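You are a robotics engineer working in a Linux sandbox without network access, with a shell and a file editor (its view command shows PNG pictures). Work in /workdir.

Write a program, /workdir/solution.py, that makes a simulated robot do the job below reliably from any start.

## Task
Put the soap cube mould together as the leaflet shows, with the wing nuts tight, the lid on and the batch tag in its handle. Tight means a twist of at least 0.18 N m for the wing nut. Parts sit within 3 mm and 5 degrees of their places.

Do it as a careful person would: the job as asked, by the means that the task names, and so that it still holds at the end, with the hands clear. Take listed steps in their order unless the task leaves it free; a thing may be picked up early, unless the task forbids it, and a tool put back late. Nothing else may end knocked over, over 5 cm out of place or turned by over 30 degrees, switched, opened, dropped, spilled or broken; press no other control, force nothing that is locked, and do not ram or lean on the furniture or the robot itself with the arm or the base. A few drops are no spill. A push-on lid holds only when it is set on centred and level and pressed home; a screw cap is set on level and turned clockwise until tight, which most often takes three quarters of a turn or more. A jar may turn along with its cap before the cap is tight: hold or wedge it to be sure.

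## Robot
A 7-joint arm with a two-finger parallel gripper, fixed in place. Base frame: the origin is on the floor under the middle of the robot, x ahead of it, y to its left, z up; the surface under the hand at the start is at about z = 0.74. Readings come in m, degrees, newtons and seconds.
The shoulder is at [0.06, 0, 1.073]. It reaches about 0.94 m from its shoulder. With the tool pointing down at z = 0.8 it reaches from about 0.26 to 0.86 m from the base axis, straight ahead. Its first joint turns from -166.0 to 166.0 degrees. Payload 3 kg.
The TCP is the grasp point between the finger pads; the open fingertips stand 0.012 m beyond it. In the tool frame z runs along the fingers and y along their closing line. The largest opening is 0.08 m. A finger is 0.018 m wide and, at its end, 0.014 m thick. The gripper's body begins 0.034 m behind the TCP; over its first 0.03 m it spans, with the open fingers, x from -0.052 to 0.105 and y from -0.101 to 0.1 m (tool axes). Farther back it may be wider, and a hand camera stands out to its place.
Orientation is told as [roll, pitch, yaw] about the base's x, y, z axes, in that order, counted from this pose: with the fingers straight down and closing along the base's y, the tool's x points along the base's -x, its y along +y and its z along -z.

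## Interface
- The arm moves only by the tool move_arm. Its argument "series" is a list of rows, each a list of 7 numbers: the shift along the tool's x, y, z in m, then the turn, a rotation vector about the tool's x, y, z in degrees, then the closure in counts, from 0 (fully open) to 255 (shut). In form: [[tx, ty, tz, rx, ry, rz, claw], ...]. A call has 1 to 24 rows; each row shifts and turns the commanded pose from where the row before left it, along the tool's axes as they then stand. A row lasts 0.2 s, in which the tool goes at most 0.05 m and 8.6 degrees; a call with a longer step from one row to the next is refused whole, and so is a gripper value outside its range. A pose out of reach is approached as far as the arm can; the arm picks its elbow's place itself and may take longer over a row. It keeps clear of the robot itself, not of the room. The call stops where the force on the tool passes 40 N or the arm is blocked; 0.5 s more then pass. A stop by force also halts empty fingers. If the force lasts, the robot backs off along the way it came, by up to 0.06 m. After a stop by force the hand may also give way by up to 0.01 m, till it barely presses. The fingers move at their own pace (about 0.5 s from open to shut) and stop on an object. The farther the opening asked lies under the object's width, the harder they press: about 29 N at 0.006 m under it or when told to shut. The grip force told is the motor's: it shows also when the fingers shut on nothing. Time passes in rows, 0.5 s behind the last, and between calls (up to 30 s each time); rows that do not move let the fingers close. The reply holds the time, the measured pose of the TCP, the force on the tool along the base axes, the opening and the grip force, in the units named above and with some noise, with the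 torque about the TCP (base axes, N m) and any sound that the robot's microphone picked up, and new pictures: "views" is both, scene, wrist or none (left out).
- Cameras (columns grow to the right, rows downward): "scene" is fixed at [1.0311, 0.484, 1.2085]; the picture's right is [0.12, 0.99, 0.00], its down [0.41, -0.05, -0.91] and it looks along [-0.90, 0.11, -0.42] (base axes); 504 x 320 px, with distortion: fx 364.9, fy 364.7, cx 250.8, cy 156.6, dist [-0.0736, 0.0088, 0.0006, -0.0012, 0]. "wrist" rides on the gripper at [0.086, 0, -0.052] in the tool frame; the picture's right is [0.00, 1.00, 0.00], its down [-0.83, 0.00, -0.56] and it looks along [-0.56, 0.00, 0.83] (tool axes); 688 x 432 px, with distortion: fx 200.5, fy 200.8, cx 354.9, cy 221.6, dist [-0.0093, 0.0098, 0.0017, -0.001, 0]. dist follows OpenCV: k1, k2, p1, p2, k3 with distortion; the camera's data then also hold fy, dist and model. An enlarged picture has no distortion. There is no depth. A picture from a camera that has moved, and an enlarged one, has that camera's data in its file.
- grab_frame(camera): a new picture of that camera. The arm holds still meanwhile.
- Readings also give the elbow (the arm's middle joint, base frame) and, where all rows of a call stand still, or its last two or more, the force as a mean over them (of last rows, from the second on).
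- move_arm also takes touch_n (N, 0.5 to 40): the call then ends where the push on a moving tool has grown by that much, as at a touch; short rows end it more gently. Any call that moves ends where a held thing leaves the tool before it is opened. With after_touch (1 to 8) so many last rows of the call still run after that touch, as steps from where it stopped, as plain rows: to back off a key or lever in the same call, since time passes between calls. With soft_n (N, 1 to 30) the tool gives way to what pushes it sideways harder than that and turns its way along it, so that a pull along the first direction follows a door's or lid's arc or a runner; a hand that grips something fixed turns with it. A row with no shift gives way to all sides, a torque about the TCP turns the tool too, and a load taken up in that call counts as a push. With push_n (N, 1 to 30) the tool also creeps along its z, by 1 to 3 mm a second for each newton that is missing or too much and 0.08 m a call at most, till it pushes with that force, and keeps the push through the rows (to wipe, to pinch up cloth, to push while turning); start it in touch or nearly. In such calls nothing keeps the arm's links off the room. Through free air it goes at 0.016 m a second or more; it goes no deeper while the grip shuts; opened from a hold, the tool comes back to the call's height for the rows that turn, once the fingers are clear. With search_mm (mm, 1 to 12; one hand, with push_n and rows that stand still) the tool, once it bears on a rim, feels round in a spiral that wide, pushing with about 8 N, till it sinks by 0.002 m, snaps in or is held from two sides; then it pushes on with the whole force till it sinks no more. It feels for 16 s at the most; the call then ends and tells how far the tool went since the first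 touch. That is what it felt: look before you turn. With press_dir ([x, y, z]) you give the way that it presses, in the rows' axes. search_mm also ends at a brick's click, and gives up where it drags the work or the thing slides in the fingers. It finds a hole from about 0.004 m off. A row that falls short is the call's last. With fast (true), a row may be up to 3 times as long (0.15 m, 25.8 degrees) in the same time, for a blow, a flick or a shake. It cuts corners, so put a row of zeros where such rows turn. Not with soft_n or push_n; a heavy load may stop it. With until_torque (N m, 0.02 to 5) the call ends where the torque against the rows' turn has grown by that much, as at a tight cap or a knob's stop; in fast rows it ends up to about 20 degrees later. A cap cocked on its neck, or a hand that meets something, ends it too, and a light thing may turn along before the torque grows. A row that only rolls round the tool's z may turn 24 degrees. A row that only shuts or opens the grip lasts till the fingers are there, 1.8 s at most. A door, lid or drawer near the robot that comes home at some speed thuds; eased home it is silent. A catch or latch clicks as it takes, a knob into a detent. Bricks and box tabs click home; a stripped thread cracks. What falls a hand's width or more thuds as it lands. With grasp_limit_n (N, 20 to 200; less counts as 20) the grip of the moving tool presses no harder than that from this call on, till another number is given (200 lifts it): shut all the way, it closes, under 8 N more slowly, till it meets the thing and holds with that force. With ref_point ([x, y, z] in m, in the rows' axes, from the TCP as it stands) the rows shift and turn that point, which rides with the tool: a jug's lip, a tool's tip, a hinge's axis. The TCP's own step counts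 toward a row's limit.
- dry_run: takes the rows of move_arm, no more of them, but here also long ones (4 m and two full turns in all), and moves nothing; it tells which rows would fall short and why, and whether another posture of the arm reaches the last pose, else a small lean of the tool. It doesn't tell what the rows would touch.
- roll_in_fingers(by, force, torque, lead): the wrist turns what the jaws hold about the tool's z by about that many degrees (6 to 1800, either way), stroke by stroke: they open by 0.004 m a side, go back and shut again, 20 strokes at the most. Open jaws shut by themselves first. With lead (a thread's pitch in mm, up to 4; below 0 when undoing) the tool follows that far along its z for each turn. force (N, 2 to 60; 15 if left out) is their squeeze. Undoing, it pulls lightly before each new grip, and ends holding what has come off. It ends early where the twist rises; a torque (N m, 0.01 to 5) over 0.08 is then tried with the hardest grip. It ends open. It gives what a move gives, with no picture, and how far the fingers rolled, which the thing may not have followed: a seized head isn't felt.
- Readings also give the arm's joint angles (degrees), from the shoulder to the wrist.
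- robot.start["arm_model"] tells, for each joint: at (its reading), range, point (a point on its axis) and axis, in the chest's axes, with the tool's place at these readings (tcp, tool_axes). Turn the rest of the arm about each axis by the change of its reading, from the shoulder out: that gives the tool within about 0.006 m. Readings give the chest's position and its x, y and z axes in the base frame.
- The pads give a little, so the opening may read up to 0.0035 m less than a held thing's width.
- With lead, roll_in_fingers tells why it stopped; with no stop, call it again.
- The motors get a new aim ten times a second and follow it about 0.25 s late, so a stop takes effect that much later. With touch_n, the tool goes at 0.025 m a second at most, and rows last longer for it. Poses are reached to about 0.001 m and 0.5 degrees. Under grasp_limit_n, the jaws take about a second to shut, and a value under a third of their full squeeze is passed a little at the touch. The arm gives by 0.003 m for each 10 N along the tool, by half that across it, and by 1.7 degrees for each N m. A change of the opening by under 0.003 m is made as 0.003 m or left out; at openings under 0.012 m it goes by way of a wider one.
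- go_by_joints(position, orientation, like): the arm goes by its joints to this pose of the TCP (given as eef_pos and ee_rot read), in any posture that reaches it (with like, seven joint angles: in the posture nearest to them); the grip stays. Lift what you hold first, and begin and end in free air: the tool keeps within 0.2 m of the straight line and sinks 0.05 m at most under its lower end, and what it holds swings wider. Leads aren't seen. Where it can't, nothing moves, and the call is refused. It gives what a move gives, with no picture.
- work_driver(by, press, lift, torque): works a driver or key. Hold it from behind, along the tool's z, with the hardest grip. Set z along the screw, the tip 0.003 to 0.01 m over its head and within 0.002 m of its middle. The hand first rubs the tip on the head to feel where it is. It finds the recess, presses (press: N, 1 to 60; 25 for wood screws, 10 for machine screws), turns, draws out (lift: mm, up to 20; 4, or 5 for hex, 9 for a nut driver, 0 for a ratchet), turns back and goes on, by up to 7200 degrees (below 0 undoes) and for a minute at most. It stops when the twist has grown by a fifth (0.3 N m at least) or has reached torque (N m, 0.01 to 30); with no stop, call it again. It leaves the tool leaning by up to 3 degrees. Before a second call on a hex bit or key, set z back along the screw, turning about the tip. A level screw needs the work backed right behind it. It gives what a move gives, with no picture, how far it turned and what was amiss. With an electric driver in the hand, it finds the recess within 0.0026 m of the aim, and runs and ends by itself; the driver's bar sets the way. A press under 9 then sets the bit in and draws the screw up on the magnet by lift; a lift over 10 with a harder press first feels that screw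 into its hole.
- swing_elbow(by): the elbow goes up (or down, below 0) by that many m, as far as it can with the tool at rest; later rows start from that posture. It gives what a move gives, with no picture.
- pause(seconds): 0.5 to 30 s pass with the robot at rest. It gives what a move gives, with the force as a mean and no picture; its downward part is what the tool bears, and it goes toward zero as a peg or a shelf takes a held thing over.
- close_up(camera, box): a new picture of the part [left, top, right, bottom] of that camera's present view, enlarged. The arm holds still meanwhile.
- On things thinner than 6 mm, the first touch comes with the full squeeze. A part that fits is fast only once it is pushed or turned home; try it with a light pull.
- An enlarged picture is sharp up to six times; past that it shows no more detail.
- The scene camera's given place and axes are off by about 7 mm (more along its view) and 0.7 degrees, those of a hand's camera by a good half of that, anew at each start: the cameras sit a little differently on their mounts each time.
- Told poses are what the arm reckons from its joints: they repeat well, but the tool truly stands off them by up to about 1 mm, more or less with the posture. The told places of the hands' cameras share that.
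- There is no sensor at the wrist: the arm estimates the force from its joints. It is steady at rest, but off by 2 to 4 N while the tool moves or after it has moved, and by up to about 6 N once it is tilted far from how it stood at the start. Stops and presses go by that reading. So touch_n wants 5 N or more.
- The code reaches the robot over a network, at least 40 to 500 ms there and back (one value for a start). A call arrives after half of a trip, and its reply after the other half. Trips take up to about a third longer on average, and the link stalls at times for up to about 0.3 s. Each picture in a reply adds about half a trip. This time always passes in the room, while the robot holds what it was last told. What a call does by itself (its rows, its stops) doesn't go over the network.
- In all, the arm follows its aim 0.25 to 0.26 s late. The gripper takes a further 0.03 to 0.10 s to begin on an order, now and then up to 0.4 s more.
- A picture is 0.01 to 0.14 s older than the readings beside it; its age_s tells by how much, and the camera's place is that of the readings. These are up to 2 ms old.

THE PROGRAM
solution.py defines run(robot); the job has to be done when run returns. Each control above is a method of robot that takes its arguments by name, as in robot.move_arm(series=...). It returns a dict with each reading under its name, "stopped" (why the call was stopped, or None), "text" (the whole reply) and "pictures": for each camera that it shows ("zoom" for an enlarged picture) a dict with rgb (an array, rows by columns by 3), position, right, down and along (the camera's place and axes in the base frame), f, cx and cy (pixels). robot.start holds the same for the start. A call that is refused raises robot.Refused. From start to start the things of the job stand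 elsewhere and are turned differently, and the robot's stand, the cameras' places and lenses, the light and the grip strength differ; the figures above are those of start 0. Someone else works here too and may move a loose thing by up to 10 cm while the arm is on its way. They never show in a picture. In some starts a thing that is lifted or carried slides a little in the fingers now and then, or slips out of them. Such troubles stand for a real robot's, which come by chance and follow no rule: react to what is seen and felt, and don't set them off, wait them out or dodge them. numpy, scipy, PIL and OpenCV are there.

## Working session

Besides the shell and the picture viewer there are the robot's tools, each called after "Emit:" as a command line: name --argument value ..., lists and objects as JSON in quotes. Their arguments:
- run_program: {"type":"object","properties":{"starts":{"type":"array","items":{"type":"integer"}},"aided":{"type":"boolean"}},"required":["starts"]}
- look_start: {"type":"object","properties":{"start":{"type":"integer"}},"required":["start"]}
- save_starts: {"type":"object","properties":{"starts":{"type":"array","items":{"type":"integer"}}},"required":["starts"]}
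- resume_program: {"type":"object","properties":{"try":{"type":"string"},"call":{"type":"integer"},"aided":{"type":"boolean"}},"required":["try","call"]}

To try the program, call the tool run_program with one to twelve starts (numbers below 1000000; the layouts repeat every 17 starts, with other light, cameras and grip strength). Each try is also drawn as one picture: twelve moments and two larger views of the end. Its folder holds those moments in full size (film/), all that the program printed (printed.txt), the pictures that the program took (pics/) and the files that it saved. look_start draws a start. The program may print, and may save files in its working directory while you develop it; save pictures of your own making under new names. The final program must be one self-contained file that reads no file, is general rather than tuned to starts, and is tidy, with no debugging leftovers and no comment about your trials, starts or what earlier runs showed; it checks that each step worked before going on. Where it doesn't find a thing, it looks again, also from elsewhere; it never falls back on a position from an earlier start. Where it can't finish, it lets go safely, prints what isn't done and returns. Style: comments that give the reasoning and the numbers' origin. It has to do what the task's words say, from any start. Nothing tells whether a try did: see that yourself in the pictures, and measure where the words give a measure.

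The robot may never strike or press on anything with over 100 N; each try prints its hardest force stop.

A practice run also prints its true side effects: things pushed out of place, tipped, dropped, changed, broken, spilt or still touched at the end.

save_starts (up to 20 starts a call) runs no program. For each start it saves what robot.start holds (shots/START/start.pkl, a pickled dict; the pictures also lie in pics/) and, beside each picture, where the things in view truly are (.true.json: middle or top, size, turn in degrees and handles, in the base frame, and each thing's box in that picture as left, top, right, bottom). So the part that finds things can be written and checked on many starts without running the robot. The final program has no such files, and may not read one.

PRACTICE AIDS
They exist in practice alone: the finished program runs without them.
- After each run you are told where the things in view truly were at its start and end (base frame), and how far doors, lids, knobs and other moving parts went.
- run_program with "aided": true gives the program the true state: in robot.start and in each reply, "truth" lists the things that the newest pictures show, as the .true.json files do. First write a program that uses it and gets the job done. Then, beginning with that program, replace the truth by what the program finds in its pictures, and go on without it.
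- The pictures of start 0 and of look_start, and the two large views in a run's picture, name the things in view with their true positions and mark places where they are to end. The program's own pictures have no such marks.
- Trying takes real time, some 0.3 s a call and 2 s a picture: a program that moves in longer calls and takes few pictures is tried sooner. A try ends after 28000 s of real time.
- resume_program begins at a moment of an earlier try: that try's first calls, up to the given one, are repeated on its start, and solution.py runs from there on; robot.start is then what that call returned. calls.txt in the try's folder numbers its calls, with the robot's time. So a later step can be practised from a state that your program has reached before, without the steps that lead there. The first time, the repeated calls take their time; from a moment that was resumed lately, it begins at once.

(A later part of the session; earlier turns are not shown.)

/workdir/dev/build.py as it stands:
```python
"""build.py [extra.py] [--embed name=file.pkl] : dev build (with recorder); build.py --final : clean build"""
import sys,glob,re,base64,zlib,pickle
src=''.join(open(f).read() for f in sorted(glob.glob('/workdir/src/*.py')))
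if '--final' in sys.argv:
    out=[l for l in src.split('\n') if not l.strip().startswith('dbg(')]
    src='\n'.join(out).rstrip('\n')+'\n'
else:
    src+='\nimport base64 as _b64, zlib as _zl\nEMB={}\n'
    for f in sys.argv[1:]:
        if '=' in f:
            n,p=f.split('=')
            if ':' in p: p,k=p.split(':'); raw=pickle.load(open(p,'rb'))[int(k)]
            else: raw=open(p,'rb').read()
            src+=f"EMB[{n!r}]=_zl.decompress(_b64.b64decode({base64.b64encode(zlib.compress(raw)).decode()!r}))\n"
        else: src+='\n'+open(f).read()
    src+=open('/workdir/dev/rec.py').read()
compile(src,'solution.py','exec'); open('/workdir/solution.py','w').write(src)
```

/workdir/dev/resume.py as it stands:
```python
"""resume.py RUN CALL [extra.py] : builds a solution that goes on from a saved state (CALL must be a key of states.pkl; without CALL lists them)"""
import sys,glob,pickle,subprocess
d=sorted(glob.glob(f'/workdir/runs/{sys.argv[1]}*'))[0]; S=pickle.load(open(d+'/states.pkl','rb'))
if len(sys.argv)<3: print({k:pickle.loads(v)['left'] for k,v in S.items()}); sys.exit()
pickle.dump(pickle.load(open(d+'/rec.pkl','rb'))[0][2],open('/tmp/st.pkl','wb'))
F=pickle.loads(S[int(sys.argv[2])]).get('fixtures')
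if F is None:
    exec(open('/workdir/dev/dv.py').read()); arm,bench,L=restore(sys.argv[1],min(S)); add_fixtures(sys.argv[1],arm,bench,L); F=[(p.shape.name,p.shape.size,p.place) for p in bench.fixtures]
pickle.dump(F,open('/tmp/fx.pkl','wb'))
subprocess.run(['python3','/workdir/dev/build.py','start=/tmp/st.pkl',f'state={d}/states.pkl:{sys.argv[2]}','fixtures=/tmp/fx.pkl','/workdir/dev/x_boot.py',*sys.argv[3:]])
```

```bash
cd /workdir && cut -c1-190 runs/067_start143/dbg.txt; python3 dev/resume.py 066_start144 296
```

```text
[0|-1] ===== short wall grasp -9 0 0 46.0 yaw 88 way 0.0  t 237.7
[4|1]   part  [ 0.36  0.58  0.11  0.04 -0.05  0.06] 0.93 0.84 88
[9|1]   lifted 11.2 [ 0.9  1.9 -0.9] [-0.1   0.07 -0.07]
[10|1]    stopped: stopped in row 5: the held thing left the tool; the commanded pose is  [ 0.5 -0.5  0.8] [0.07 0.09 0.14] 0.0
[10|1] PRINT the arm was stopped on its way: stopped in row 5: the held thing left the tool; the commanded pose is now the measured one; looking again
[14|8]   mould again [ 0.67 -0.28  0.12 -0.07  0.08  0.07] [np.float64(0.88), np.float64(0.89), np.float64(0.39), np.float64(0.88), np.float64(0.48), np.float64(0.3), np.float64(0.42)]
[18|9]   mould [-0.38  0.08  0.3  -0.03  0.03 -0.03] 0.87 | part [-0.01  0.71 -0.26 -0.1  -0.7  -0.19] 0.46 138
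[18|10]   mould [-0.38  0.08  0.3  -0.02  0.04 -0.03] 0.87 | part [ 0.25  0.63 -4.29 -0.19 -0.96 -0.22] 0.45 137
[18|11]   mould [-0.34  0.08  0.26 -0.03  0.03 -0.03] 0.87 | part [-1.18  0.61  3.13 -0.57  1.06 -0.18] 0.42 181
[18|12]   mould [-0.23  0.06  0.28 -0.02  0.03 -0.02] 0.87 | part [ 0.26  0.47 -4.12 -0.84  0.83 -0.17] 0.43 222
[18|13]   mould [-0.23  0.07  0.26 -0.03  0.03 -0.02] 0.87 | part [-1.22  0.72  3.51 -0.81  0.74 -0.22] 0.45 238
[18|13]   in seat [-0.79  1.21 43.18 -0.85  0.72 -0.27] 0.45
[33|14]   mat [ 0.25  0.33  0.    0.    0.   -0.02]
[43|27]   mat [-0.75  1.28  0.    0.    0.    0.09]
[43|55]   measured short wall near [543.26 647.2  774.43] at [542.49 647.51 774.97] tilt 0.0 yaw 86.88 fallen False 0.91
[43|55] survey 5 views, missing ['wing nut']
[43|55] ===== short wall grasp -9 0 0 46.0 yaw 87 way 0.0  t 302.0
[47|57]   part  [ 0.07 -0.11 -0.28  0.03  0.    0.03] 0.92 0.83 88
[52|57]   lifted 11.2 [ 2.1 -0.7 -1.7] [0.07 0.19 0.03]
[57|58]   mould [0.01 0.19 0.46 0.01 0.03 0.02] 0.86 | part [-0.1  -0.03  2.03 -0.03  0.8   0.17] 0.73 156
[57|59]   mould [0.02 0.2  0.44 0.   0.02 0.02] 0.87 | part [-0.75  0.03  3.09  0.03  2.33  0.12] 0.86 160
[61|60]   mould [-0.23 -0.08  0.22 -0.03  0.02  0.01] 0.85 | part [-0.03  0.03  0.16  0.03  0.01 -0.05] 0.88 138
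[61|61]   mould [-0.23 -0.08  0.22 -0.03  0.02  0.01] 0.85 | part [-0.04  0.03  0.17  0.03  0.02 -0.05] 0.88 138
[61|61]   down  [0. 0. 0.] [ 0.39 -0.21 42.67 -0.08 -0.09 -0.19] [1.2 0.6 0.5] lowest -35.35
[66|62]   mould [-0.01  0.07  0.23 -0.04  0.01 -0.08] 0.85 | part [-0.04 -0.02 -0.06  0.    0.07  0.  ] 0.92 84
[66|63]   mould [-0.01  0.07  0.23 -0.04  0.01 -0.08] 0.85 | part [-0.04 -0.02 -0.06  0.01  0.09  0.  ] 0.92 84
[66|63]   down  [0. 0. 0.] [-0.04 -0.58  0.84 -0.08 -0.12 -0.14] [ 1.8 -2.3  6.6] lowest -35.27
[70|64]   mould [-0.01 -0.09 -0.12  0.01  0.05  0.07] 0.86 | part [ 0.08 -0.35  0.08  0.21  0.07 -0.04] 0.88 142
[70|65]   mould [-0.01 -0.09 -0.12  0.01  0.05  0.07] 0.86 | part [ 0.07 -0.36 -3.92  0.21  0.07 -0.04] 0.88 142
[70|65]   in seat [ 0.76 -0.07  0.11  0.17  0.07 -0.15] 0.88
[70|65] PRINT real s 108 cpu 14
```

Emit:
resume_program --try "066_start144" --call 296

```text
start 144: the program ran to its end; ended at 848 s after 189 calls; force stops 0; side effects: none; picture: runs/068_start144/film.png
truly, at the start (base frame, m): cube mould base middle [0.1, 0.706, 0.793], turned 0.0 degrees; long mould wall middle [-0.18, 0.6, 0.774], turned 0.0 degrees; short mould wall middle [0.455, 0.642, 0.774], turned -90.0 degrees; long divider middle [0.394, 0.787, 0.771], turned 0.0 degrees; clamp bar middle [0.1, 0.571, 0.762], turned 90.0 degrees; long mould wall middle [-0.137, 0.505, 0.774], turned -179.0 degrees; short mould wall middle [0.5, 0.642, 0.774], turned 90.0 degrees; long divider middle [0.395, 0.745, 0.771], turned 0.0 degrees; clamp bar middle [0.1, 0.509, 0.762], turned 90.0 degrees; short divider middle [0.285, 0.642, 0.771], turned 90.0 degrees; short divider middle [0.326, 0.642, 0.771], turned 90.0 degrees; short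 divider middle [0.367, 0.642, 0.771], turned 90.0 degrees; short divider middle [0.408, 0.642, 0.771], turned 90.0 degrees; mould lid middle [-0.182, 0.752, 0.767], turned 90.0 degrees; batch tag middle [0.47, 0.527, 0.774], turned 0.0 degrees; wing nut middle [0.237, 0.586, 0.758], turned 98.0 degrees
truly, at the end (base frame, m): cube mould base middle [0.1, 0.706, 0.793], turned 0.0 degrees; long mould wall middle [0.1, 0.776, 0.794], turned 0.0 degrees; short mould wall middle [0.205, 0.708, 0.794], turned -90.0 degrees; long divider middle [0.099, 0.686, 0.791], turned 0.0 degrees; clamp bar middle [0.101, 0.517, 0.772], turned 0.0 degrees; long mould wall middle [0.099, 0.636, 0.794], turned -180.0 degrees; short mould wall middle [-0.006, 0.707, 0.794], turned 90.0 degrees; long divider middle [0.1, 0.728, 0.791], turned 0.0 degrees; clamp bar middle [0.1, 0.509, 0.762], turned 90.0 degrees; short divider middle [0.038, 0.707, 0.791], turned -90.0 degrees; short divider middle [0.079, 0.707, 0.791], turned -90.0 degrees; short divider middle [0.119, 0.707, 0.791], turned 90.0 degrees; short divider middle [0.161, 0.708, 0.791], turned 90.0 degrees; mould lid middle [-0.182, 0.752, 0.767], turned 90.0 degrees; batch tag middle [0.47, 0.527, 0.774], turned 0.0 degrees; wing nut middle [0.237, 0.586, 0.758], turned 98.0 degrees
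the arm was stopped on its way: the held thing left the tool; the commanded pose is now the measured one; looking again
the arm was stopped on its way: the held thing left the tool; the commanded pose is now the measured one; looking again
real s 374 cpu 91
```

```bash
cd /workdir && grep -v "   mould \[" runs/068_start144/dbg.txt | cut -c1-160
```

```text
[0|-1] ===== short divider grasp 0 0 0 42.0 yaw 90 way 0.0  t 447.1
[4|0]   part  [-0.46  0.31  0.6  -0.11 -0.11  0.01] 0.92 0.87 66
[9|0]   lifted 2.3 [ 1.  -1.   0.3] [ 0.2   0.15 -0.13]
[11|0]    stopped: the held thing left the tool; the commanded pose is now the measured o [-3.4  0.9  0.1] [ 0.18 -0.03  0.08] 0.0
[11|0] PRINT the arm was stopped on its way: the held thing left the tool; the commanded pose is now the measured one; looking again
[15|7]   mould again [-0.16  0.2  -0.05  0.15 -0.05 -0.02] [np.float64(0.82), np.float64(0.82), np.float64(0.28), np.float64(0.82), np.float64(0.29), np.float64
[19|12]   in seat [ 0.96  1.14 14.58 -0.49 -0.19 -0.36] 0.53
[34|13]   mat [ 0.03  0.29  0.    0.    0.   -0.09]
[44|25]   mat [0.03 0.31 0.   0.   0.   0.07]
[44|51]   measured short divider near [201.8  704.5  749.18] at [252.05 701.59 770.38] tilt 101.67 yaw -76.92 fallen True 0.86
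[44|51] survey 5 views, missing ['wing nut']
[44|51] ===== drag short divider by [ 49.18 -52.58   0.  ] lean 24.0 yaw 0.0 at [-1.54 -6.36 16.96]
[49|51]    stopped: stopped in row 2: the force on the tool changed by as much as was aske [2.5 0.5 2.7] [0.03 0.3  0.25] 0.0
[49|51]   on top [-1.86  0.42  0.89  0.14 -0.2  -0.09] [2.5 0.5 2.7]
[50|51]   dragged [ 46.04 -52.38 -10.76] [0.9 3.7 5.6]
[62|52]   mat [-0.16  0.15  0.    0.    0.    0.01]
[62|79]   measured short divider near [301.23 649.   770.38] at [283.89 670.32 763.74] tilt 90.09 yaw -89.33 fallen True 0.87
[62|79] ===== drag short divider by [  0.38 -32.     0.  ] lean 0.0 yaw 180.0 at [ 0.02 -0.02 15.3 ]
[66|79]    stopped: stopped in row 24: the force on the tool changed by as much as was ask [1.2 0.1 1.9] [0.06 0.16 0.2 ] 0.0
[66|79]   on top [ 0.51 -0.18  1.14 -0.1   0.1   0.1 ] [1.2 0.1 1.9]
[67|79]   dragged [  0.11 -30.92  -0.84] [1.5 1.2 4.9]
[79|80]   mat [ 0.12 -0.04  0.    0.    0.    0.  ]
[79|98]   measured short divider near [284.26 638.32 763.74] at [283.76 639.85 763.63] tilt 90.89 yaw -89.24 fallen True 0.87
[79|98] ===== lay out short divider on face True stays True grasp 53 0 0 14.6 yaw 91
[85|98]    stopped: stopped in row 4: the force on the tool changed by as much as was aske [-0.7 -0.2 -1.5] [ 0.05  0.12 -0.01] 55.0
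[85|98]   at ground [-0.45 -0.49  2.63 -0.01 -0.09 -0.05] [-0.7 -0.2 -1.5]
[87|98]   lifted 43.2 [ 0.8 -0.2 -1.2] [ 0.09  0.32 -0.1 ]
[89|98]    stopped: the held thing left the tool; the commanded pose is now the measured o [ 4.1 -1.2 -1.4] [0.11 0.59 0.03] 16.6
[89|98] PRINT the arm was stopped on its way: the held thing left the tool; the commanded pose is now the measured one; looking again
[93|98]    stopped: stopped in row 7: the force on the tool changed by as much as was aske [ 1.  -0.9  1.7] [ 0.12  0.39 -0.02] 0.0
[99|105]   mould again [ 0.27  0.22 -0.04  0.09 -0.03  0.01] [np.float64(0.83), np.float64(0.83), np.float64(0.31), np.float64(0.3), np.float64(0.83), np.float6
[103|110]   in seat [ 0.7   1.27 14.57 -0.3  -0.32 -0.72] 0.55
[121|111]   mat [-0.1  -0.16  0.    0.    0.   -0.05]
[131|124]   mat [-0.08  0.43  0.    0.    0.    0.09]
[131|156]   measured short divider near [353.76 635.58 762.02] at [328.45 638.57 763.74] tilt 89.64 yaw 85.21 fallen True 0.88
[131|156] survey 6 views, missing ['wing nut']
[131|156] ===== lay out short divider on face True stays True grasp -21 -8 0 14.6 yaw 85
[137|156]   at ground [-0.12  0.23  2.28 -0.14 -0.29 -0.14] [ 0.2 -2.3  3.2]
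[139|156]   lifted 43.2 [ 0.3 -0.9 -0.8] [ 0.12  0.14 -0.02]
[143|156]    stopped: stopped in row 21: the force on the tool changed by as much as was ask [-1.2 -1.5  1.6] [0.05 0.1  0.23] 43.2
[143|156]   set down [-1.93 -0.22 12.93  0.02 -0.1  -0.15] [-1.2 -1.5  1.6] 43.2
[146|156]    stopped: stopped in row 5: the force on the tool changed by as much as was aske [ 0.1 -1.4  0.5] [0.13 0.18 0.22] 55.2
[148|156]   pinched 43.2 [ 0.6 -1.2  0. ] 753.7
[162|157]   mat [-0.65  0.02  0.    0.   -0.    0.17]
[162|223]   measured short divider near [601.78 486.3  752.18] at [601.19 456.58 742.62] tilt 89.29 yaw 0.32 fallen True 0.9
[162|223] ===== short divider grasp 0 0 0 42.0 yaw 0 way 0.0 fallen t 786.4
[169|223]   lifted 2.3 [ 0.9  0.3 -0.5] [0.23 0.29 0.36]
[180|227]   down  [0. 0. 0.] [ 0.44 -0.13 41.37  0.07 -0.12  0.13] [ 1.7 -0.2  0.4] lowest -27.42
[185|229]   down  [0. 0. 0.] [ 0.78 -0.28 -0.24  0.09 -0.    0.08] [0.9 0.5 4.5] lowest -27.28
[189|231]   in seat [ 0.5  -0.02 -0.33 -0.41 -0.06 -0.26] 0.9
[189|231] PRINT real s 374 cpu 91
```

```bash
cd /workdir && python3 dev/build.py && cp -r src src_069 && df -h . | tail -1 && du -sh runs
```

```text
/dev/vda        252G  3.3G   78G   5% /
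1.9G	runs
```

Emit:
run_program --starts '[165,166,167,168,169,170,171,172,173,174,175,178]'

```text
start 165: the program ran to its end; ended at 2553 s after 1185 calls; force stops 0; side effects: none; picture: runs/069_start165/film.png
truly, at the start (base frame, m): cube mould base middle [0.215, 0.62, 0.793], turned 0.0 degrees; long mould wall middle [-0.065, 0.515, 0.774], turned 0.0 degrees; short mould wall middle [0.57, 0.555, 0.774], turned -90.0 degrees; long divider middle [0.51, 0.7, 0.771], turned 0.0 degrees; clamp bar middle [0.215, 0.485, 0.762], turned 90.0 degrees; long mould wall middle [-0.151, 0.42, 0.774], turned 4.0 degrees; short mould wall middle [0.615, 0.555, 0.774], turned 90.0 degrees; long divider middle [0.51, 0.658, 0.771], turned 0.0 degrees; clamp bar middle [0.215, 0.423, 0.762], turned 90.0 degrees; short divider middle [0.4, 0.555, 0.771], turned 90.0 degrees; short divider middle [0.441, 0.555, 0.771], turned 90.0 degrees; short divider middle [0.482, 0.555, 0.771], turned 90.0 degrees; short divider middle [0.523, 0.555, 0.771], turned 90.0 degrees; mould lid middle [-0.097, 0.665, 0.767], turned -158.0 degrees; batch tag middle [0.585, 0.44, 0.774], turned 0.0 degrees; wing nut middle [0.355, 0.405, 0.758], turned -128.0 degrees
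truly, at the end (base frame, m): cube mould base middle [0.216, 0.62, 0.793], turned 0.0 degrees; long mould wall middle [0.217, 0.691, 0.794], turned 0.0 degrees; short mould wall middle [0.323, 0.621, 0.794], turned -90.0 degrees; long divider middle [0.216, 0.601, 0.791], turned 0.0 degrees; clamp bar middle [0.341, 0.62, 0.824], turned 179.0 degrees; long mould wall middle [0.216, 0.55, 0.794], turned 180.0 degrees; short mould wall middle [0.111, 0.622, 0.794], turned 90.0 degrees; long divider middle [0.216, 0.642, 0.791], turned 0.0 degrees; clamp bar middle [0.091, 0.621, 0.824], turned 0.0 degrees; short divider middle [0.196, 0.621, 0.791], turned -90.0 degrees; short divider middle [0.236, 0.621, 0.791], turned 90.0 degrees; short divider middle [0.277, 0.621, 0.791], turned 90.0 degrees; mould lid middle [-0.097, 0.665, 0.767], turned -158.0 degrees; batch tag middle [0.585, 0.44, 0.774], turned 0.0 degrees; wing nut middle [0.341, 0.69, 0.838], turned -32.0 degrees; wing nut middle [0.745, 0.63, 0.747], turned 54.0 degrees
the fingers missed the clamp bar; looking again
a wing nut is not where it was; looking again
the wing nut has slipped out of the fingers; looking again
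the hand finds no room at a wing nut; looking again
the hand finds no room at a wing nut; looking again
the hand finds no room at a wing nut; looking again
the hand finds no room at a wing nut; looking again
the hand finds no room at a wing nut; looking again
the hand finds no room at a wing nut; looking again
Stopped: the hand finds no room at a wing nut. Not done: wing nut, lid, batch tag.
real s 3468 cpu 512

start 166: the program ran to its end; ended at 1600 s after 900 calls; force stops 0; side effects: none; picture: runs/069_start166/film.png
truly, at the start (base frame, m): cube mould base middle [0.165, 0.72, 0.793], turned 0.0 degrees; long mould wall middle [-0.115, 0.615, 0.774], turned 0.0 degrees; short mould wall middle [0.52, 0.655, 0.774], turned -90.0 degrees; long divider middle [0.46, 0.8, 0.771], turned 0.0 degrees; clamp bar middle [0.165, 0.585, 0.762], turned 90.0 degrees; long mould wall middle [-0.19, 0.533, 0.774], turned 12.0 degrees; short mould wall middle [0.565, 0.655, 0.774], turned 90.0 degrees; long divider middle [0.46, 0.758, 0.771], turned 0.0 degrees; clamp bar middle [0.165, 0.523, 0.762], turned 90.0 degrees; short divider middle [0.35, 0.655, 0.771], turned 90.0 degrees; short divider middle [0.391, 0.655, 0.771], turned 90.0 degrees; short divider middle [0.432, 0.655, 0.771], turned 90.0 degrees; short divider middle [0.473, 0.655, 0.771], turned 90.0 degrees; mould lid middle [-0.134, 0.735, 0.767], turned -9.0 degrees; batch tag middle [0.535, 0.54, 0.774], turned 0.0 degrees; wing nut middle [0.296, 0.479, 0.751], turned -116.0 degrees
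truly, at the end (base frame, m): cube mould base middle [0.164, 0.718, 0.793], turned -1.0 degrees; long mould wall middle [0.165, 0.788, 0.794], turned -1.0 degrees; short mould wall middle [0.27, 0.718, 0.794], turned -91.0 degrees; long divider middle [0.164, 0.699, 0.791], turned -1.0 degrees; clamp bar middle [0.289, 0.716, 0.824], turned -1.0 degrees; long mould wall middle [0.164, 0.648, 0.794], turned 179.0 degrees; short mould wall middle [0.059, 0.721, 0.794], turned 89.0 degrees; long divider middle [0.165, 0.74, 0.791], turned -1.0 degrees; clamp bar middle [0.039, 0.719, 0.824], turned 179.0 degrees; short divider middle [0.104, 0.72, 0.791], turned -91.0 degrees; short divider middle [0.144, 0.72, 0.791], turned -91.0 degrees; short divider middle [0.185, 0.719, 0.791], turned 89.0 degrees; short divider middle [0.226, 0.718, 0.791], turned 89.0 degrees; mould lid middle [0.164, 0.717, 0.832], turned -1.0 degrees; batch tag middle [0.165, 0.718, 0.861], turned -1.0 degrees; wing nut middle [0.288, 0.646, 0.838], turned -33.0 degrees
real s 2901 cpu 246

start 167: the program ran to its end; ended at 1710 s after 1004 calls; force stops 0; side effects: none; picture: runs/069_start167/film.png
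truly, at the start (base frame, m): cube mould base middle [0.165, 0.72, 0.793], turned 0.0 degrees; long mould wall middle [-0.115, 0.615, 0.774], turned 0.0 degrees; short mould wall middle [0.52, 0.655, 0.774], turned -90.0 degrees; long divider middle [0.46, 0.8, 0.771], turned 0.0 degrees; clamp bar middle [0.165, 0.585, 0.762], turned 90.0 degrees; long mould wall middle [-0.115, 0.56, 0.774], turned 180.0 degrees; short mould wall middle [0.565, 0.655, 0.774], turned 90.0 degrees; long divider middle [0.46, 0.758, 0.771], turned 0.0 degrees; clamp bar middle [0.165, 0.523, 0.762], turned 90.0 degrees; short divider middle [0.35, 0.655, 0.771], turned 90.0 degrees; short divider middle [0.391, 0.655, 0.771], turned 90.0 degrees; short divider middle [0.432, 0.655, 0.771], turned 90.0 degrees; short divider middle [0.473, 0.655, 0.771], turned 90.0 degrees; mould lid middle [-0.19, 0.776, 0.767], turned 131.0 degrees; batch tag middle [0.535, 0.54, 0.774], turned 0.0 degrees; wing nut middle [0.3, 0.545, 0.758], turned 90.0 degrees
truly, at the end (base frame, m): cube mould base middle [0.166, 0.715, 0.793], turned -1.0 degrees; long mould wall middle [0.167, 0.786, 0.794], turned -1.0 degrees; short mould wall middle [0.272, 0.716, 0.794], turned -91.0 degrees; long divider middle [0.166, 0.696, 0.791], turned -1.0 degrees; clamp bar middle [0.29, 0.714, 0.824], turned -1.0 degrees; long mould wall middle [0.166, 0.646, 0.794], turned 179.0 degrees; short mould wall middle [0.061, 0.718, 0.794], turned 90.0 degrees; long divider middle [0.166, 0.737, 0.791], turned -1.0 degrees; clamp bar middle [0.041, 0.717, 0.824], turned 180.0 degrees; short divider middle [0.105, 0.717, 0.791], turned -90.0 degrees; short divider middle [0.146, 0.717, 0.791], turned 90.0 degrees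; short divider middle [0.186, 0.717, 0.791], turned 90.0 degrees; short divider middle [0.227, 0.716, 0.791], turned 90.0 degrees; mould lid middle [0.166, 0.715, 0.832], turned 179.0 degrees; batch tag middle [0.166, 0.716, 0.861], turned 0.0 degrees; wing nut middle [0.041, 0.647, 0.838], turned -180.0 degrees
the fingers missed the short divider; looking again
real s 2955 cpu 286

start 168: the program ran to its end; ended at 4219 s after 2263 calls; force stops 1, the hardest at 40 N; side effects: none; picture: runs/069_start168/film.png
truly, at the start (base frame, m): cube mould base middle [0.107, 0.63, 0.793], turned 0.0 degrees; long mould wall middle [-0.27, 0.539, 0.774], turned -177.0 degrees; short mould wall middle [0.462, 0.565, 0.774], turned -90.0 degrees; long divider middle [0.402, 0.71, 0.771], turned 0.0 degrees; clamp bar middle [0.107, 0.495, 0.762], turned 90.0 degrees; long mould wall middle [-0.173, 0.47, 0.774], turned -180.0 degrees; short mould wall middle [0.507, 0.565, 0.774], turned 90.0 degrees; long divider middle [0.402, 0.668, 0.771], turned 0.0 degrees; clamp bar middle [0.107, 0.433, 0.762], turned 90.0 degrees; short divider middle [0.292, 0.565, 0.771], turned 90.0 degrees; short divider middle [0.333, 0.565, 0.771], turned 90.0 degrees; short divider middle [0.374, 0.565, 0.771], turned 90.0 degrees; short divider middle [0.415, 0.565, 0.771], turned 90.0 degrees; mould lid middle [-0.245, 0.724, 0.767], turned -48.0 degrees; batch tag middle [0.477, 0.45, 0.774], turned 0.0 degrees; wing nut middle [0.291, 0.407, 0.758], turned -127.0 degrees
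truly, at the end (base frame, m): cube mould base middle [0.108, 0.631, 0.793], turned 0.0 degrees; long mould wall middle [0.108, 0.56, 0.794], turned 180.0 degrees; short mould wall middle [0.214, 0.631, 0.794], turned -90.0 degrees; long divider middle [0.108, 0.61, 0.791], turned 0.0 degrees; clamp bar middle [0.233, 0.63, 0.824], turned -1.0 degrees; long mould wall middle [0.109, 0.701, 0.794], turned 0.0 degrees; short mould wall middle [0.003, 0.632, 0.794], turned 89.0 degrees; long divider middle [0.108, 0.651, 0.791], turned 0.0 degrees; clamp bar middle [-0.016, 0.632, 0.824], turned 0.0 degrees; short divider middle [0.048, 0.631, 0.791], turned -90.0 degrees; short divider middle [0.089, 0.631, 0.791], turned -90.0 degrees; short divider middle [0.128, 0.631, 0.791], turned 90.0 degrees; short divider middle [0.169, 0.631, 0.791], turned 90.0 degrees; mould lid middle [0.109, 0.63, 0.832], turned 0.0 degrees; batch tag middle [0.108, 0.631, 0.861], turned 0.0 degrees; wing nut middle [0.233, 0.7, 0.838], turned -35.0 degrees
the arm was stopped on its way: stopped in row 5: the held thing left the tool; the commanded pose is now the measured one; looking again
the wing nut has slipped out of the fingers; looking again
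a wing nut would not stand; looking again
a wing nut would not stand; looking again
a wing nut would not stand; looking again
a wing nut would not stand; looking again
a wing nut would not stand; looking again
the wing nut has slipped out of the fingers; looking again
real s 5980 cpu 1031

start 169: the program ran to its end; ended at 2448 s after 1219 calls; force stops 0; side effects: none; picture: runs/069_start169/film.png
truly, at the start (base frame, m): cube mould base middle [0.215, 0.67, 0.793], turned 0.0 degrees; long mould wall middle [-0.151, 0.554, 0.774], turned -3.0 degrees; short mould wall middle [0.57, 0.605, 0.774], turned -90.0 degrees; long divider middle [0.51, 0.75, 0.771], turned 0.0 degrees; clamp bar middle [0.215, 0.535, 0.762], turned 90.0 degrees; long mould wall middle [-0.149, 0.477, 0.774], turned -10.0 degrees; short mould wall middle [0.615, 0.605, 0.774], turned 90.0 degrees; long divider middle [0.51, 0.708, 0.771], turned 0.0 degrees; clamp bar middle [0.215, 0.473, 0.762], turned 90.0 degrees; short divider middle [0.4, 0.605, 0.771], turned 90.0 degrees; short divider middle [0.441, 0.605, 0.771], turned 90.0 degrees; short divider middle [0.482, 0.605, 0.771], turned 90.0 degrees; short divider middle [0.523, 0.605, 0.771], turned 90.0 degrees; mould lid middle [-0.14, 0.731, 0.767], turned -53.0 degrees; batch tag middle [0.585, 0.49, 0.774], turned 0.0 degrees; wing nut middle [0.64, 0.42, 0.747], turned 5.0 degrees
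truly, at the end (base frame, m): cube mould base middle [0.215, 0.67, 0.793], turned 0.0 degrees; long mould wall middle [0.215, 0.74, 0.794], turned 0.0 degrees; short mould wall middle [0.321, 0.67, 0.794], turned -90.0 degrees; long divider middle [0.215, 0.65, 0.791], turned 0.0 degrees; clamp bar middle [0.339, 0.67, 0.824], turned 0.0 degrees; long mould wall middle [0.215, 0.6, 0.794], turned -180.0 degrees; short mould wall middle [0.11, 0.67, 0.794], turned 90.0 degrees; long divider middle [0.215, 0.69, 0.791], turned 0.0 degrees; clamp bar middle [0.091, 0.669, 0.824], turned 0.0 degrees; short divider middle [0.154, 0.67, 0.791], turned -90.0 degrees; short divider middle [0.195, 0.67, 0.791], turned -90.0 degrees; short divider middle [0.235, 0.67, 0.791], turned 90.0 degrees; short divider middle [0.276, 0.67, 0.791], turned 90.0 degrees; mould lid middle [0.215, 0.67, 0.832], turned 0.0 degrees; batch tag middle [0.216, 0.67, 0.861], turned 0.0 degrees; wing nut middle [0.09, 0.6, 0.838], turned -10.0 degrees
the arm was stopped on its way: stopped in row 3: the held thing left the tool; the commanded pose is now the measured one; looking again
the arm was stopped on its way: stopped in row 1: the held thing left the tool; the commanded pose is now the measured one; looking again
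a wing nut has come off its stud; looking again
the wing nut has slipped out of the fingers; looking again
real s 3603 cpu 409

start 170: the program ran to its end; ended at 1652 s after 879 calls; force stops 0; side effects: none; picture: runs/069_start170/film.png
truly, at the start (base frame, m): cube mould base middle [0.165, 0.67, 0.793], turned 0.0 degrees; long mould wall middle [-0.115, 0.565, 0.774], turned 0.0 degrees; short mould wall middle [0.52, 0.605, 0.774], turned -90.0 degrees; long divider middle [0.46, 0.75, 0.771], turned 0.0 degrees; clamp bar middle [0.165, 0.535, 0.762], turned 90.0 degrees; long mould wall middle [-0.115, 0.51, 0.774], turned 180.0 degrees; short mould wall middle [0.565, 0.605, 0.774], turned 90.0 degrees; long divider middle [0.46, 0.708, 0.771], turned 0.0 degrees; clamp bar middle [0.165, 0.473, 0.762], turned 90.0 degrees; short divider middle [0.35, 0.605, 0.771], turned 90.0 degrees; short divider middle [0.391, 0.605, 0.771], turned 90.0 degrees; short divider middle [0.432, 0.605, 0.771], turned 90.0 degrees; short divider middle [0.473, 0.605, 0.771], turned 90.0 degrees; mould lid middle [-0.167, 0.719, 0.767], turned 18.0 degrees; batch tag middle [0.535, 0.49, 0.774], turned 0.0 degrees; wing nut middle [0.452, 0.469, 0.758], turned 166.0 degrees
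truly, at the end (base frame, m): cube mould base middle [0.165, 0.67, 0.793], turned 0.0 degrees; long mould wall middle [0.165, 0.74, 0.794], turned 0.0 degrees; short mould wall middle [0.271, 0.671, 0.794], turned -90.0 degrees; long divider middle [0.164, 0.65, 0.791], turned 0.0 degrees; clamp bar middle [0.29, 0.669, 0.824], turned 0.0 degrees; long mould wall middle [0.164, 0.599, 0.794], turned 180.0 degrees; short mould wall middle [0.059, 0.671, 0.794], turned 90.0 degrees; long divider middle [0.165, 0.691, 0.791], turned 0.0 degrees; clamp bar middle [0.041, 0.67, 0.824], turned 180.0 degrees; short divider middle [0.104, 0.671, 0.791], turned -91.0 degrees; short divider middle [0.144, 0.67, 0.791], turned 89.0 degrees; short divider middle [0.185, 0.671, 0.791], turned 90.0 degrees; short divider middle [0.226, 0.67, 0.791], turned 90.0 degrees; mould lid middle [0.165, 0.669, 0.832], turned 0.0 degrees; batch tag middle [0.166, 0.67, 0.861], turned 0.0 degrees; wing nut middle [0.041, 0.74, 0.838], turned -13.0 degrees
real s 2901 cpu 232

start 171: the program ran to its end; ended at 1703 s after 870 calls; force stops 0; side effects: none; picture: runs/069_start171/film.png
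truly, at the start (base frame, m): cube mould base middle [0.16, 0.622, 0.793], turned 0.0 degrees; long mould wall middle [-0.158, 0.519, 0.774], turned -3.0 degrees; short mould wall middle [0.515, 0.557, 0.774], turned -90.0 degrees; long divider middle [0.455, 0.702, 0.771], turned 0.0 degrees; clamp bar middle [0.16, 0.487, 0.762], turned 90.0 degrees; long mould wall middle [-0.097, 0.415, 0.774], turned -8.0 degrees; short mould wall middle [0.56, 0.558, 0.774], turned 90.0 degrees; long divider middle [0.455, 0.66, 0.771], turned 0.0 degrees; clamp bar middle [0.16, 0.425, 0.762], turned 90.0 degrees; short divider middle [0.345, 0.557, 0.771], turned 90.0 degrees; short divider middle [0.386, 0.557, 0.771], turned 90.0 degrees; short divider middle [0.427, 0.557, 0.771], turned 90.0 degrees; short divider middle [0.468, 0.557, 0.771], turned 90.0 degrees; mould lid middle [-0.13, 0.685, 0.767], turned -8.0 degrees; batch tag middle [0.53, 0.443, 0.774], turned 0.0 degrees; wing nut middle [0.347, 0.442, 0.758], turned -175.0 degrees
truly, at the end (base frame, m): cube mould base middle [0.16, 0.621, 0.793], turned 0.0 degrees; long mould wall middle [0.16, 0.691, 0.794], turned 0.0 degrees; short mould wall middle [0.266, 0.622, 0.794], turned -90.0 degrees; long divider middle [0.16, 0.601, 0.791], turned 0.0 degrees; clamp bar middle [0.285, 0.62, 0.824], turned 0.0 degrees; long mould wall middle [0.16, 0.551, 0.794], turned 180.0 degrees; short mould wall middle [0.054, 0.622, 0.794], turned 90.0 degrees; long divider middle [0.16, 0.642, 0.791], turned 0.0 degrees; clamp bar middle [0.035, 0.621, 0.824], turned 180.0 degrees; short divider middle [0.099, 0.622, 0.791], turned -90.0 degrees; short divider middle [0.139, 0.622, 0.791], turned -90.0 degrees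; short divider middle [0.18, 0.622, 0.791], turned 90.0 degrees; short divider middle [0.22, 0.621, 0.791], turned 90.0 degrees; mould lid middle [0.161, 0.62, 0.832], turned 0.0 degrees; batch tag middle [0.16, 0.62, 0.861], turned 0.0 degrees; wing nut middle [0.036, 0.691, 0.838], turned -1.0 degrees
real s 2963 cpu 231

start 172: the program ran to its end; ended at 1700 s after 952 calls; force stops 0; side effects: none; picture: runs/069_start172/film.png
truly, at the start (base frame, m): cube mould base middle [0.185, 0.721, 0.793], turned -1.0 degrees; long mould wall middle [-0.098, 0.623, 0.774], turned -1.0 degrees; short mould wall middle [0.538, 0.647, 0.774], turned -91.0 degrees; long divider middle [0.482, 0.793, 0.771], turned -1.0 degrees; clamp bar middle [0.181, 0.586, 0.762], turned 89.0 degrees; long mould wall middle [-0.143, 0.58, 0.774], turned 1.0 degrees; short mould wall middle [0.583, 0.646, 0.774], turned 89.0 degrees; long divider middle [0.481, 0.751, 0.771], turned -1.0 degrees; clamp bar middle [0.18, 0.524, 0.762], turned 89.0 degrees; short divider middle [0.368, 0.651, 0.771], turned 89.0 degrees; short divider middle [0.409, 0.65, 0.771], turned 89.0 degrees; short divider middle [0.45, 0.649, 0.771], turned 89.0 degrees; short divider middle [0.491, 0.648, 0.771], turned 89.0 degrees; mould lid middle [-0.1, 0.748, 0.767], turned -1.0 degrees; batch tag middle [0.55, 0.532, 0.774], turned -1.0 degrees; wing nut middle [0.471, 0.489, 0.758], turned -170.0 degrees
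truly, at the end (base frame, m): cube mould base middle [0.186, 0.721, 0.793], turned -2.0 degrees; long mould wall middle [0.188, 0.791, 0.794], turned -2.0 degrees; short mould wall middle [0.291, 0.718, 0.794], turned -92.0 degrees; long divider middle [0.186, 0.701, 0.791], turned -2.0 degrees; clamp bar middle [0.31, 0.717, 0.824], turned -2.0 degrees; long mould wall middle [0.184, 0.651, 0.794], turned 178.0 degrees; short mould wall middle [0.08, 0.725, 0.794], turned 88.0 degrees; long divider middle [0.187, 0.742, 0.791], turned -2.0 degrees; clamp bar middle [0.061, 0.725, 0.824], turned -2.0 degrees; short divider middle [0.126, 0.723, 0.791], turned -92.0 degrees; short divider middle [0.166, 0.722, 0.791], turned 88.0 degrees; short divider middle [0.206, 0.72, 0.791], turned 88.0 degrees; short divider middle [0.247, 0.72, 0.791], turned 88.0 degrees; mould lid middle [0.186, 0.72, 0.832], turned -2.0 degrees; batch tag middle [0.186, 0.721, 0.861], turned -1.0 degrees; wing nut middle [0.312, 0.787, 0.838], turned -149.0 degrees
real s 2994 cpu 263

start 173: the program ran to its end; ended at 1738 s after 969 calls; force stops 0; side effects: none; picture: runs/069_start173/film.png
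truly, at the start (base frame, m): cube mould base middle [0.116, 0.678, 0.793], turned -1.0 degrees; long mould wall middle [-0.166, 0.579, 0.774], turned -1.0 degrees; short mould wall middle [0.469, 0.605, 0.774], turned -91.0 degrees; long divider middle [0.413, 0.752, 0.771], turned -1.0 degrees; clamp bar middle [0.113, 0.543, 0.762], turned 89.0 degrees; long mould wall middle [-0.21, 0.469, 0.774], turned 171.0 degrees; short mould wall middle [0.515, 0.604, 0.774], turned 89.0 degrees; long divider middle [0.412, 0.71, 0.771], turned -1.0 degrees; clamp bar middle [0.112, 0.481, 0.762], turned 89.0 degrees; short divider middle [0.299, 0.609, 0.771], turned 89.0 degrees; short divider middle [0.34, 0.608, 0.771], turned 89.0 degrees; short divider middle [0.381, 0.607, 0.771], turned 89.0 degrees; short divider middle [0.422, 0.606, 0.771], turned 89.0 degrees; mould lid middle [-0.188, 0.718, 0.767], turned -179.0 degrees; batch tag middle [0.482, 0.49, 0.774], turned -1.0 degrees; wing nut middle [0.247, 0.5, 0.758], turned 89.0 degrees
truly, at the end (base frame, m): cube mould base middle [0.116, 0.678, 0.793], turned -1.0 degrees; long mould wall middle [0.118, 0.748, 0.794], turned -1.0 degrees; short mould wall middle [0.222, 0.675, 0.794], turned -91.0 degrees; long divider middle [0.116, 0.658, 0.791], turned -1.0 degrees; clamp bar middle [0.241, 0.675, 0.824], turned -1.0 degrees; long mould wall middle [0.115, 0.608, 0.794], turned 179.0 degrees; short mould wall middle [0.011, 0.68, 0.794], turned 88.0 degrees; long divider middle [0.117, 0.699, 0.791], turned -1.0 degrees; clamp bar middle [-0.008, 0.681, 0.824], turned 179.0 degrees; short divider middle [0.055, 0.68, 0.791], turned -91.0 degrees; short divider middle [0.095, 0.679, 0.791], turned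 -91.0 degrees; short divider middle [0.137, 0.678, 0.791], turned 88.0 degrees; short divider middle [0.178, 0.677, 0.791], turned 89.0 degrees; mould lid middle [0.117, 0.678, 0.832], turned 179.0 degrees; batch tag middle [0.118, 0.678, 0.861], turned -1.0 degrees; wing nut middle [0.243, 0.745, 0.838], turned 155.0 degrees
real s 3022 cpu 286

start 174: the program ran to its end; ended at 1551 s after 873 calls; force stops 0; side effects: none; picture: runs/069_start174/film.png
truly, at the start (base frame, m): cube mould base middle [0.118, 0.616, 0.793], turned -1.0 degrees; long mould wall middle [-0.164, 0.516, 0.774], turned -1.0 degrees; short mould wall middle [0.472, 0.544, 0.774], turned -91.0 degrees; long divider middle [0.415, 0.69, 0.771], turned -1.0 degrees; clamp bar middle [0.116, 0.481, 0.762], turned 89.0 degrees; long mould wall middle [-0.26, 0.462, 0.774], turned 176.0 degrees; short mould wall middle [0.517, 0.543, 0.774], turned 89.0 degrees; long divider middle [0.414, 0.648, 0.771], turned -1.0 degrees; clamp bar middle [0.114, 0.419, 0.762], turned 89.0 degrees; short divider middle [0.302, 0.547, 0.771], turned 89.0 degrees; short divider middle [0.343, 0.546, 0.771], turned 89.0 degrees; short divider middle [0.384, 0.546, 0.771], turned 89.0 degrees; short divider middle [0.425, 0.545, 0.771], turned 89.0 degrees; mould lid middle [-0.259, 0.663, 0.767], turned 10.0 degrees; batch tag middle [0.485, 0.428, 0.774], turned -1.0 degrees; wing nut middle [0.235, 0.385, 0.758], turned -34.0 degrees
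truly, at the end (base frame, m): cube mould base middle [0.118, 0.616, 0.793], turned -1.0 degrees; long mould wall middle [0.119, 0.686, 0.794], turned -1.0 degrees; short mould wall middle [0.223, 0.615, 0.794], turned -91.0 degrees; long divider middle [0.117, 0.597, 0.791], turned -1.0 degrees; clamp bar middle [0.242, 0.613, 0.824], turned -1.0 degrees; long mould wall middle [0.116, 0.546, 0.794], turned 179.0 degrees; short mould wall middle [0.012, 0.619, 0.794], turned 89.0 degrees; long divider middle [0.118, 0.638, 0.791], turned -1.0 degrees; clamp bar middle [-0.007, 0.619, 0.824], turned -1.0 degrees; short divider middle [0.057, 0.618, 0.791], turned -91.0 degrees; short divider middle [0.097, 0.618, 0.791], turned -91.0 degrees; short divider middle [0.137, 0.617, 0.791], turned 89.0 degrees; short divider middle [0.178, 0.616, 0.791], turned 89.0 degrees; mould lid middle [0.118, 0.616, 0.832], turned -1.0 degrees; batch tag middle [0.118, 0.617, 0.861], turned -1.0 degrees; wing nut middle [-0.005, 0.689, 0.838], turned -174.0 degrees
real s 2753 cpu 226

start 175: the program ran to its end; ended at 1678 s after 932 calls; force stops 0; side effects: none; picture: runs/069_start175/film.png
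truly, at the start (base frame, m): cube mould base middle [0.143, 0.619, 0.793], turned 1.0 degrees; long mould wall middle [-0.189, 0.524, 0.774], turned 0.0 degrees; short mould wall middle [0.498, 0.56, 0.774], turned -89.0 degrees; long divider middle [0.436, 0.704, 0.771], turned 1.0 degrees; clamp bar middle [0.145, 0.484, 0.762], turned 91.0 degrees; long mould wall middle [-0.135, 0.454, 0.774], turned -179.0 degrees; short mould wall middle [0.544, 0.561, 0.774], turned 91.0 degrees; long divider middle [0.437, 0.662, 0.771], turned 1.0 degrees; clamp bar middle [0.146, 0.422, 0.762], turned 91.0 degrees; short divider middle [0.329, 0.557, 0.771], turned 91.0 degrees; short divider middle [0.37, 0.558, 0.771], turned 91.0 degrees; short divider middle [0.411, 0.559, 0.771], turned 91.0 degrees; short divider middle [0.452, 0.559, 0.771], turned 91.0 degrees; mould lid middle [-0.143, 0.634, 0.767], turned 1.0 degrees; batch tag middle [0.516, 0.445, 0.774], turned 1.0 degrees; wing nut middle [0.438, 0.376, 0.747], turned 168.0 degrees
truly, at the end (base frame, m): cube mould base middle [0.143, 0.619, 0.793], turned 1.0 degrees; long mould wall middle [0.141, 0.689, 0.794], turned 1.0 degrees; short mould wall middle [0.249, 0.622, 0.794], turned -89.0 degrees; long divider middle [0.143, 0.599, 0.791], turned 1.0 degrees; clamp bar middle [0.267, 0.62, 0.824], turned 1.0 degrees; long mould wall middle [0.144, 0.548, 0.794], turned -179.0 degrees; short mould wall middle [0.036, 0.618, 0.794], turned 91.0 degrees; long divider middle [0.142, 0.64, 0.791], turned 1.0 degrees; clamp bar middle [0.018, 0.616, 0.824], turned -179.0 degrees; short divider middle [0.082, 0.619, 0.791], turned -89.0 degrees; short divider middle [0.122, 0.62, 0.791], turned 91.0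 degrees; short divider middle [0.162, 0.62, 0.791], turned 91.0 degrees; short divider middle [0.203, 0.621, 0.791], turned 91.0 degrees; mould lid middle [0.142, 0.618, 0.832], turned 1.0 degrees; batch tag middle [0.142, 0.618, 0.861], turned 1.0 degrees; wing nut middle [0.017, 0.687, 0.838], turned 172.0 degrees
real s 3001 cpu 264

start 178: the program ran to its end; ended at 1788 s after 991 calls; force stops 0; side effects: none; picture: runs/069_start178/film.png
truly, at the start (base frame, m): cube mould base middle [0.1, 0.706, 0.793], turned 0.0 degrees; long mould wall middle [-0.18, 0.6, 0.774], turned 0.0 degrees; short mould wall middle [0.455, 0.642, 0.774], turned -90.0 degrees; long divider middle [0.394, 0.787, 0.771], turned 0.0 degrees; clamp bar middle [0.1, 0.571, 0.762], turned 90.0 degrees; long mould wall middle [-0.137, 0.505, 0.774], turned -179.0 degrees; short mould wall middle [0.5, 0.642, 0.774], turned 90.0 degrees; long divider middle [0.395, 0.745, 0.771], turned 0.0 degrees; clamp bar middle [0.1, 0.509, 0.762], turned 90.0 degrees; short divider middle [0.285, 0.642, 0.771], turned 90.0 degrees; short divider middle [0.326, 0.642, 0.771], turned 90.0 degrees; short divider middle [0.367, 0.642, 0.771], turned 90.0 degrees; short divider middle [0.408, 0.642, 0.771], turned 90.0 degrees; mould lid middle [-0.182, 0.752, 0.767], turned 90.0 degrees; batch tag middle [0.47, 0.527, 0.774], turned 0.0 degrees; wing nut middle [0.237, 0.586, 0.758], turned 98.0 degrees
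truly, at the end (base frame, m): cube mould base middle [0.099, 0.706, 0.793], turned 0.0 degrees; long mould wall middle [0.099, 0.776, 0.794], turned 0.0 degrees; short mould wall middle [0.205, 0.707, 0.794], turned -90.0 degrees; long divider middle [0.099, 0.686, 0.791], turned 0.0 degrees; clamp bar middle [0.224, 0.706, 0.824], turned 0.0 degrees; long mould wall middle [0.1, 0.636, 0.794], turned -180.0 degrees; short mould wall middle [-0.007, 0.707, 0.794], turned 90.0 degrees; long divider middle [0.099, 0.727, 0.791], turned 0.0 degrees; clamp bar middle [-0.026, 0.706, 0.824], turned -180.0 degrees; short divider middle [0.039, 0.707, 0.791], turned -90.0 degrees; short divider middle [0.079, 0.707, 0.791], turned -90.0 degrees; short divider middle [0.12, 0.707, 0.791], turned 91.0 degrees; short divider middle [0.16, 0.707, 0.791], turned 90.0 degrees; mould lid middle [0.1, 0.706, 0.832], turned 180.0 degrees; batch tag middle [0.099, 0.707, 0.861], turned 0.0 degrees; wing nut middle [-0.025, 0.776, 0.838], turned 176.0 degrees
the arm found no way to a pose; looking again
real s 2972 cpu 290
```

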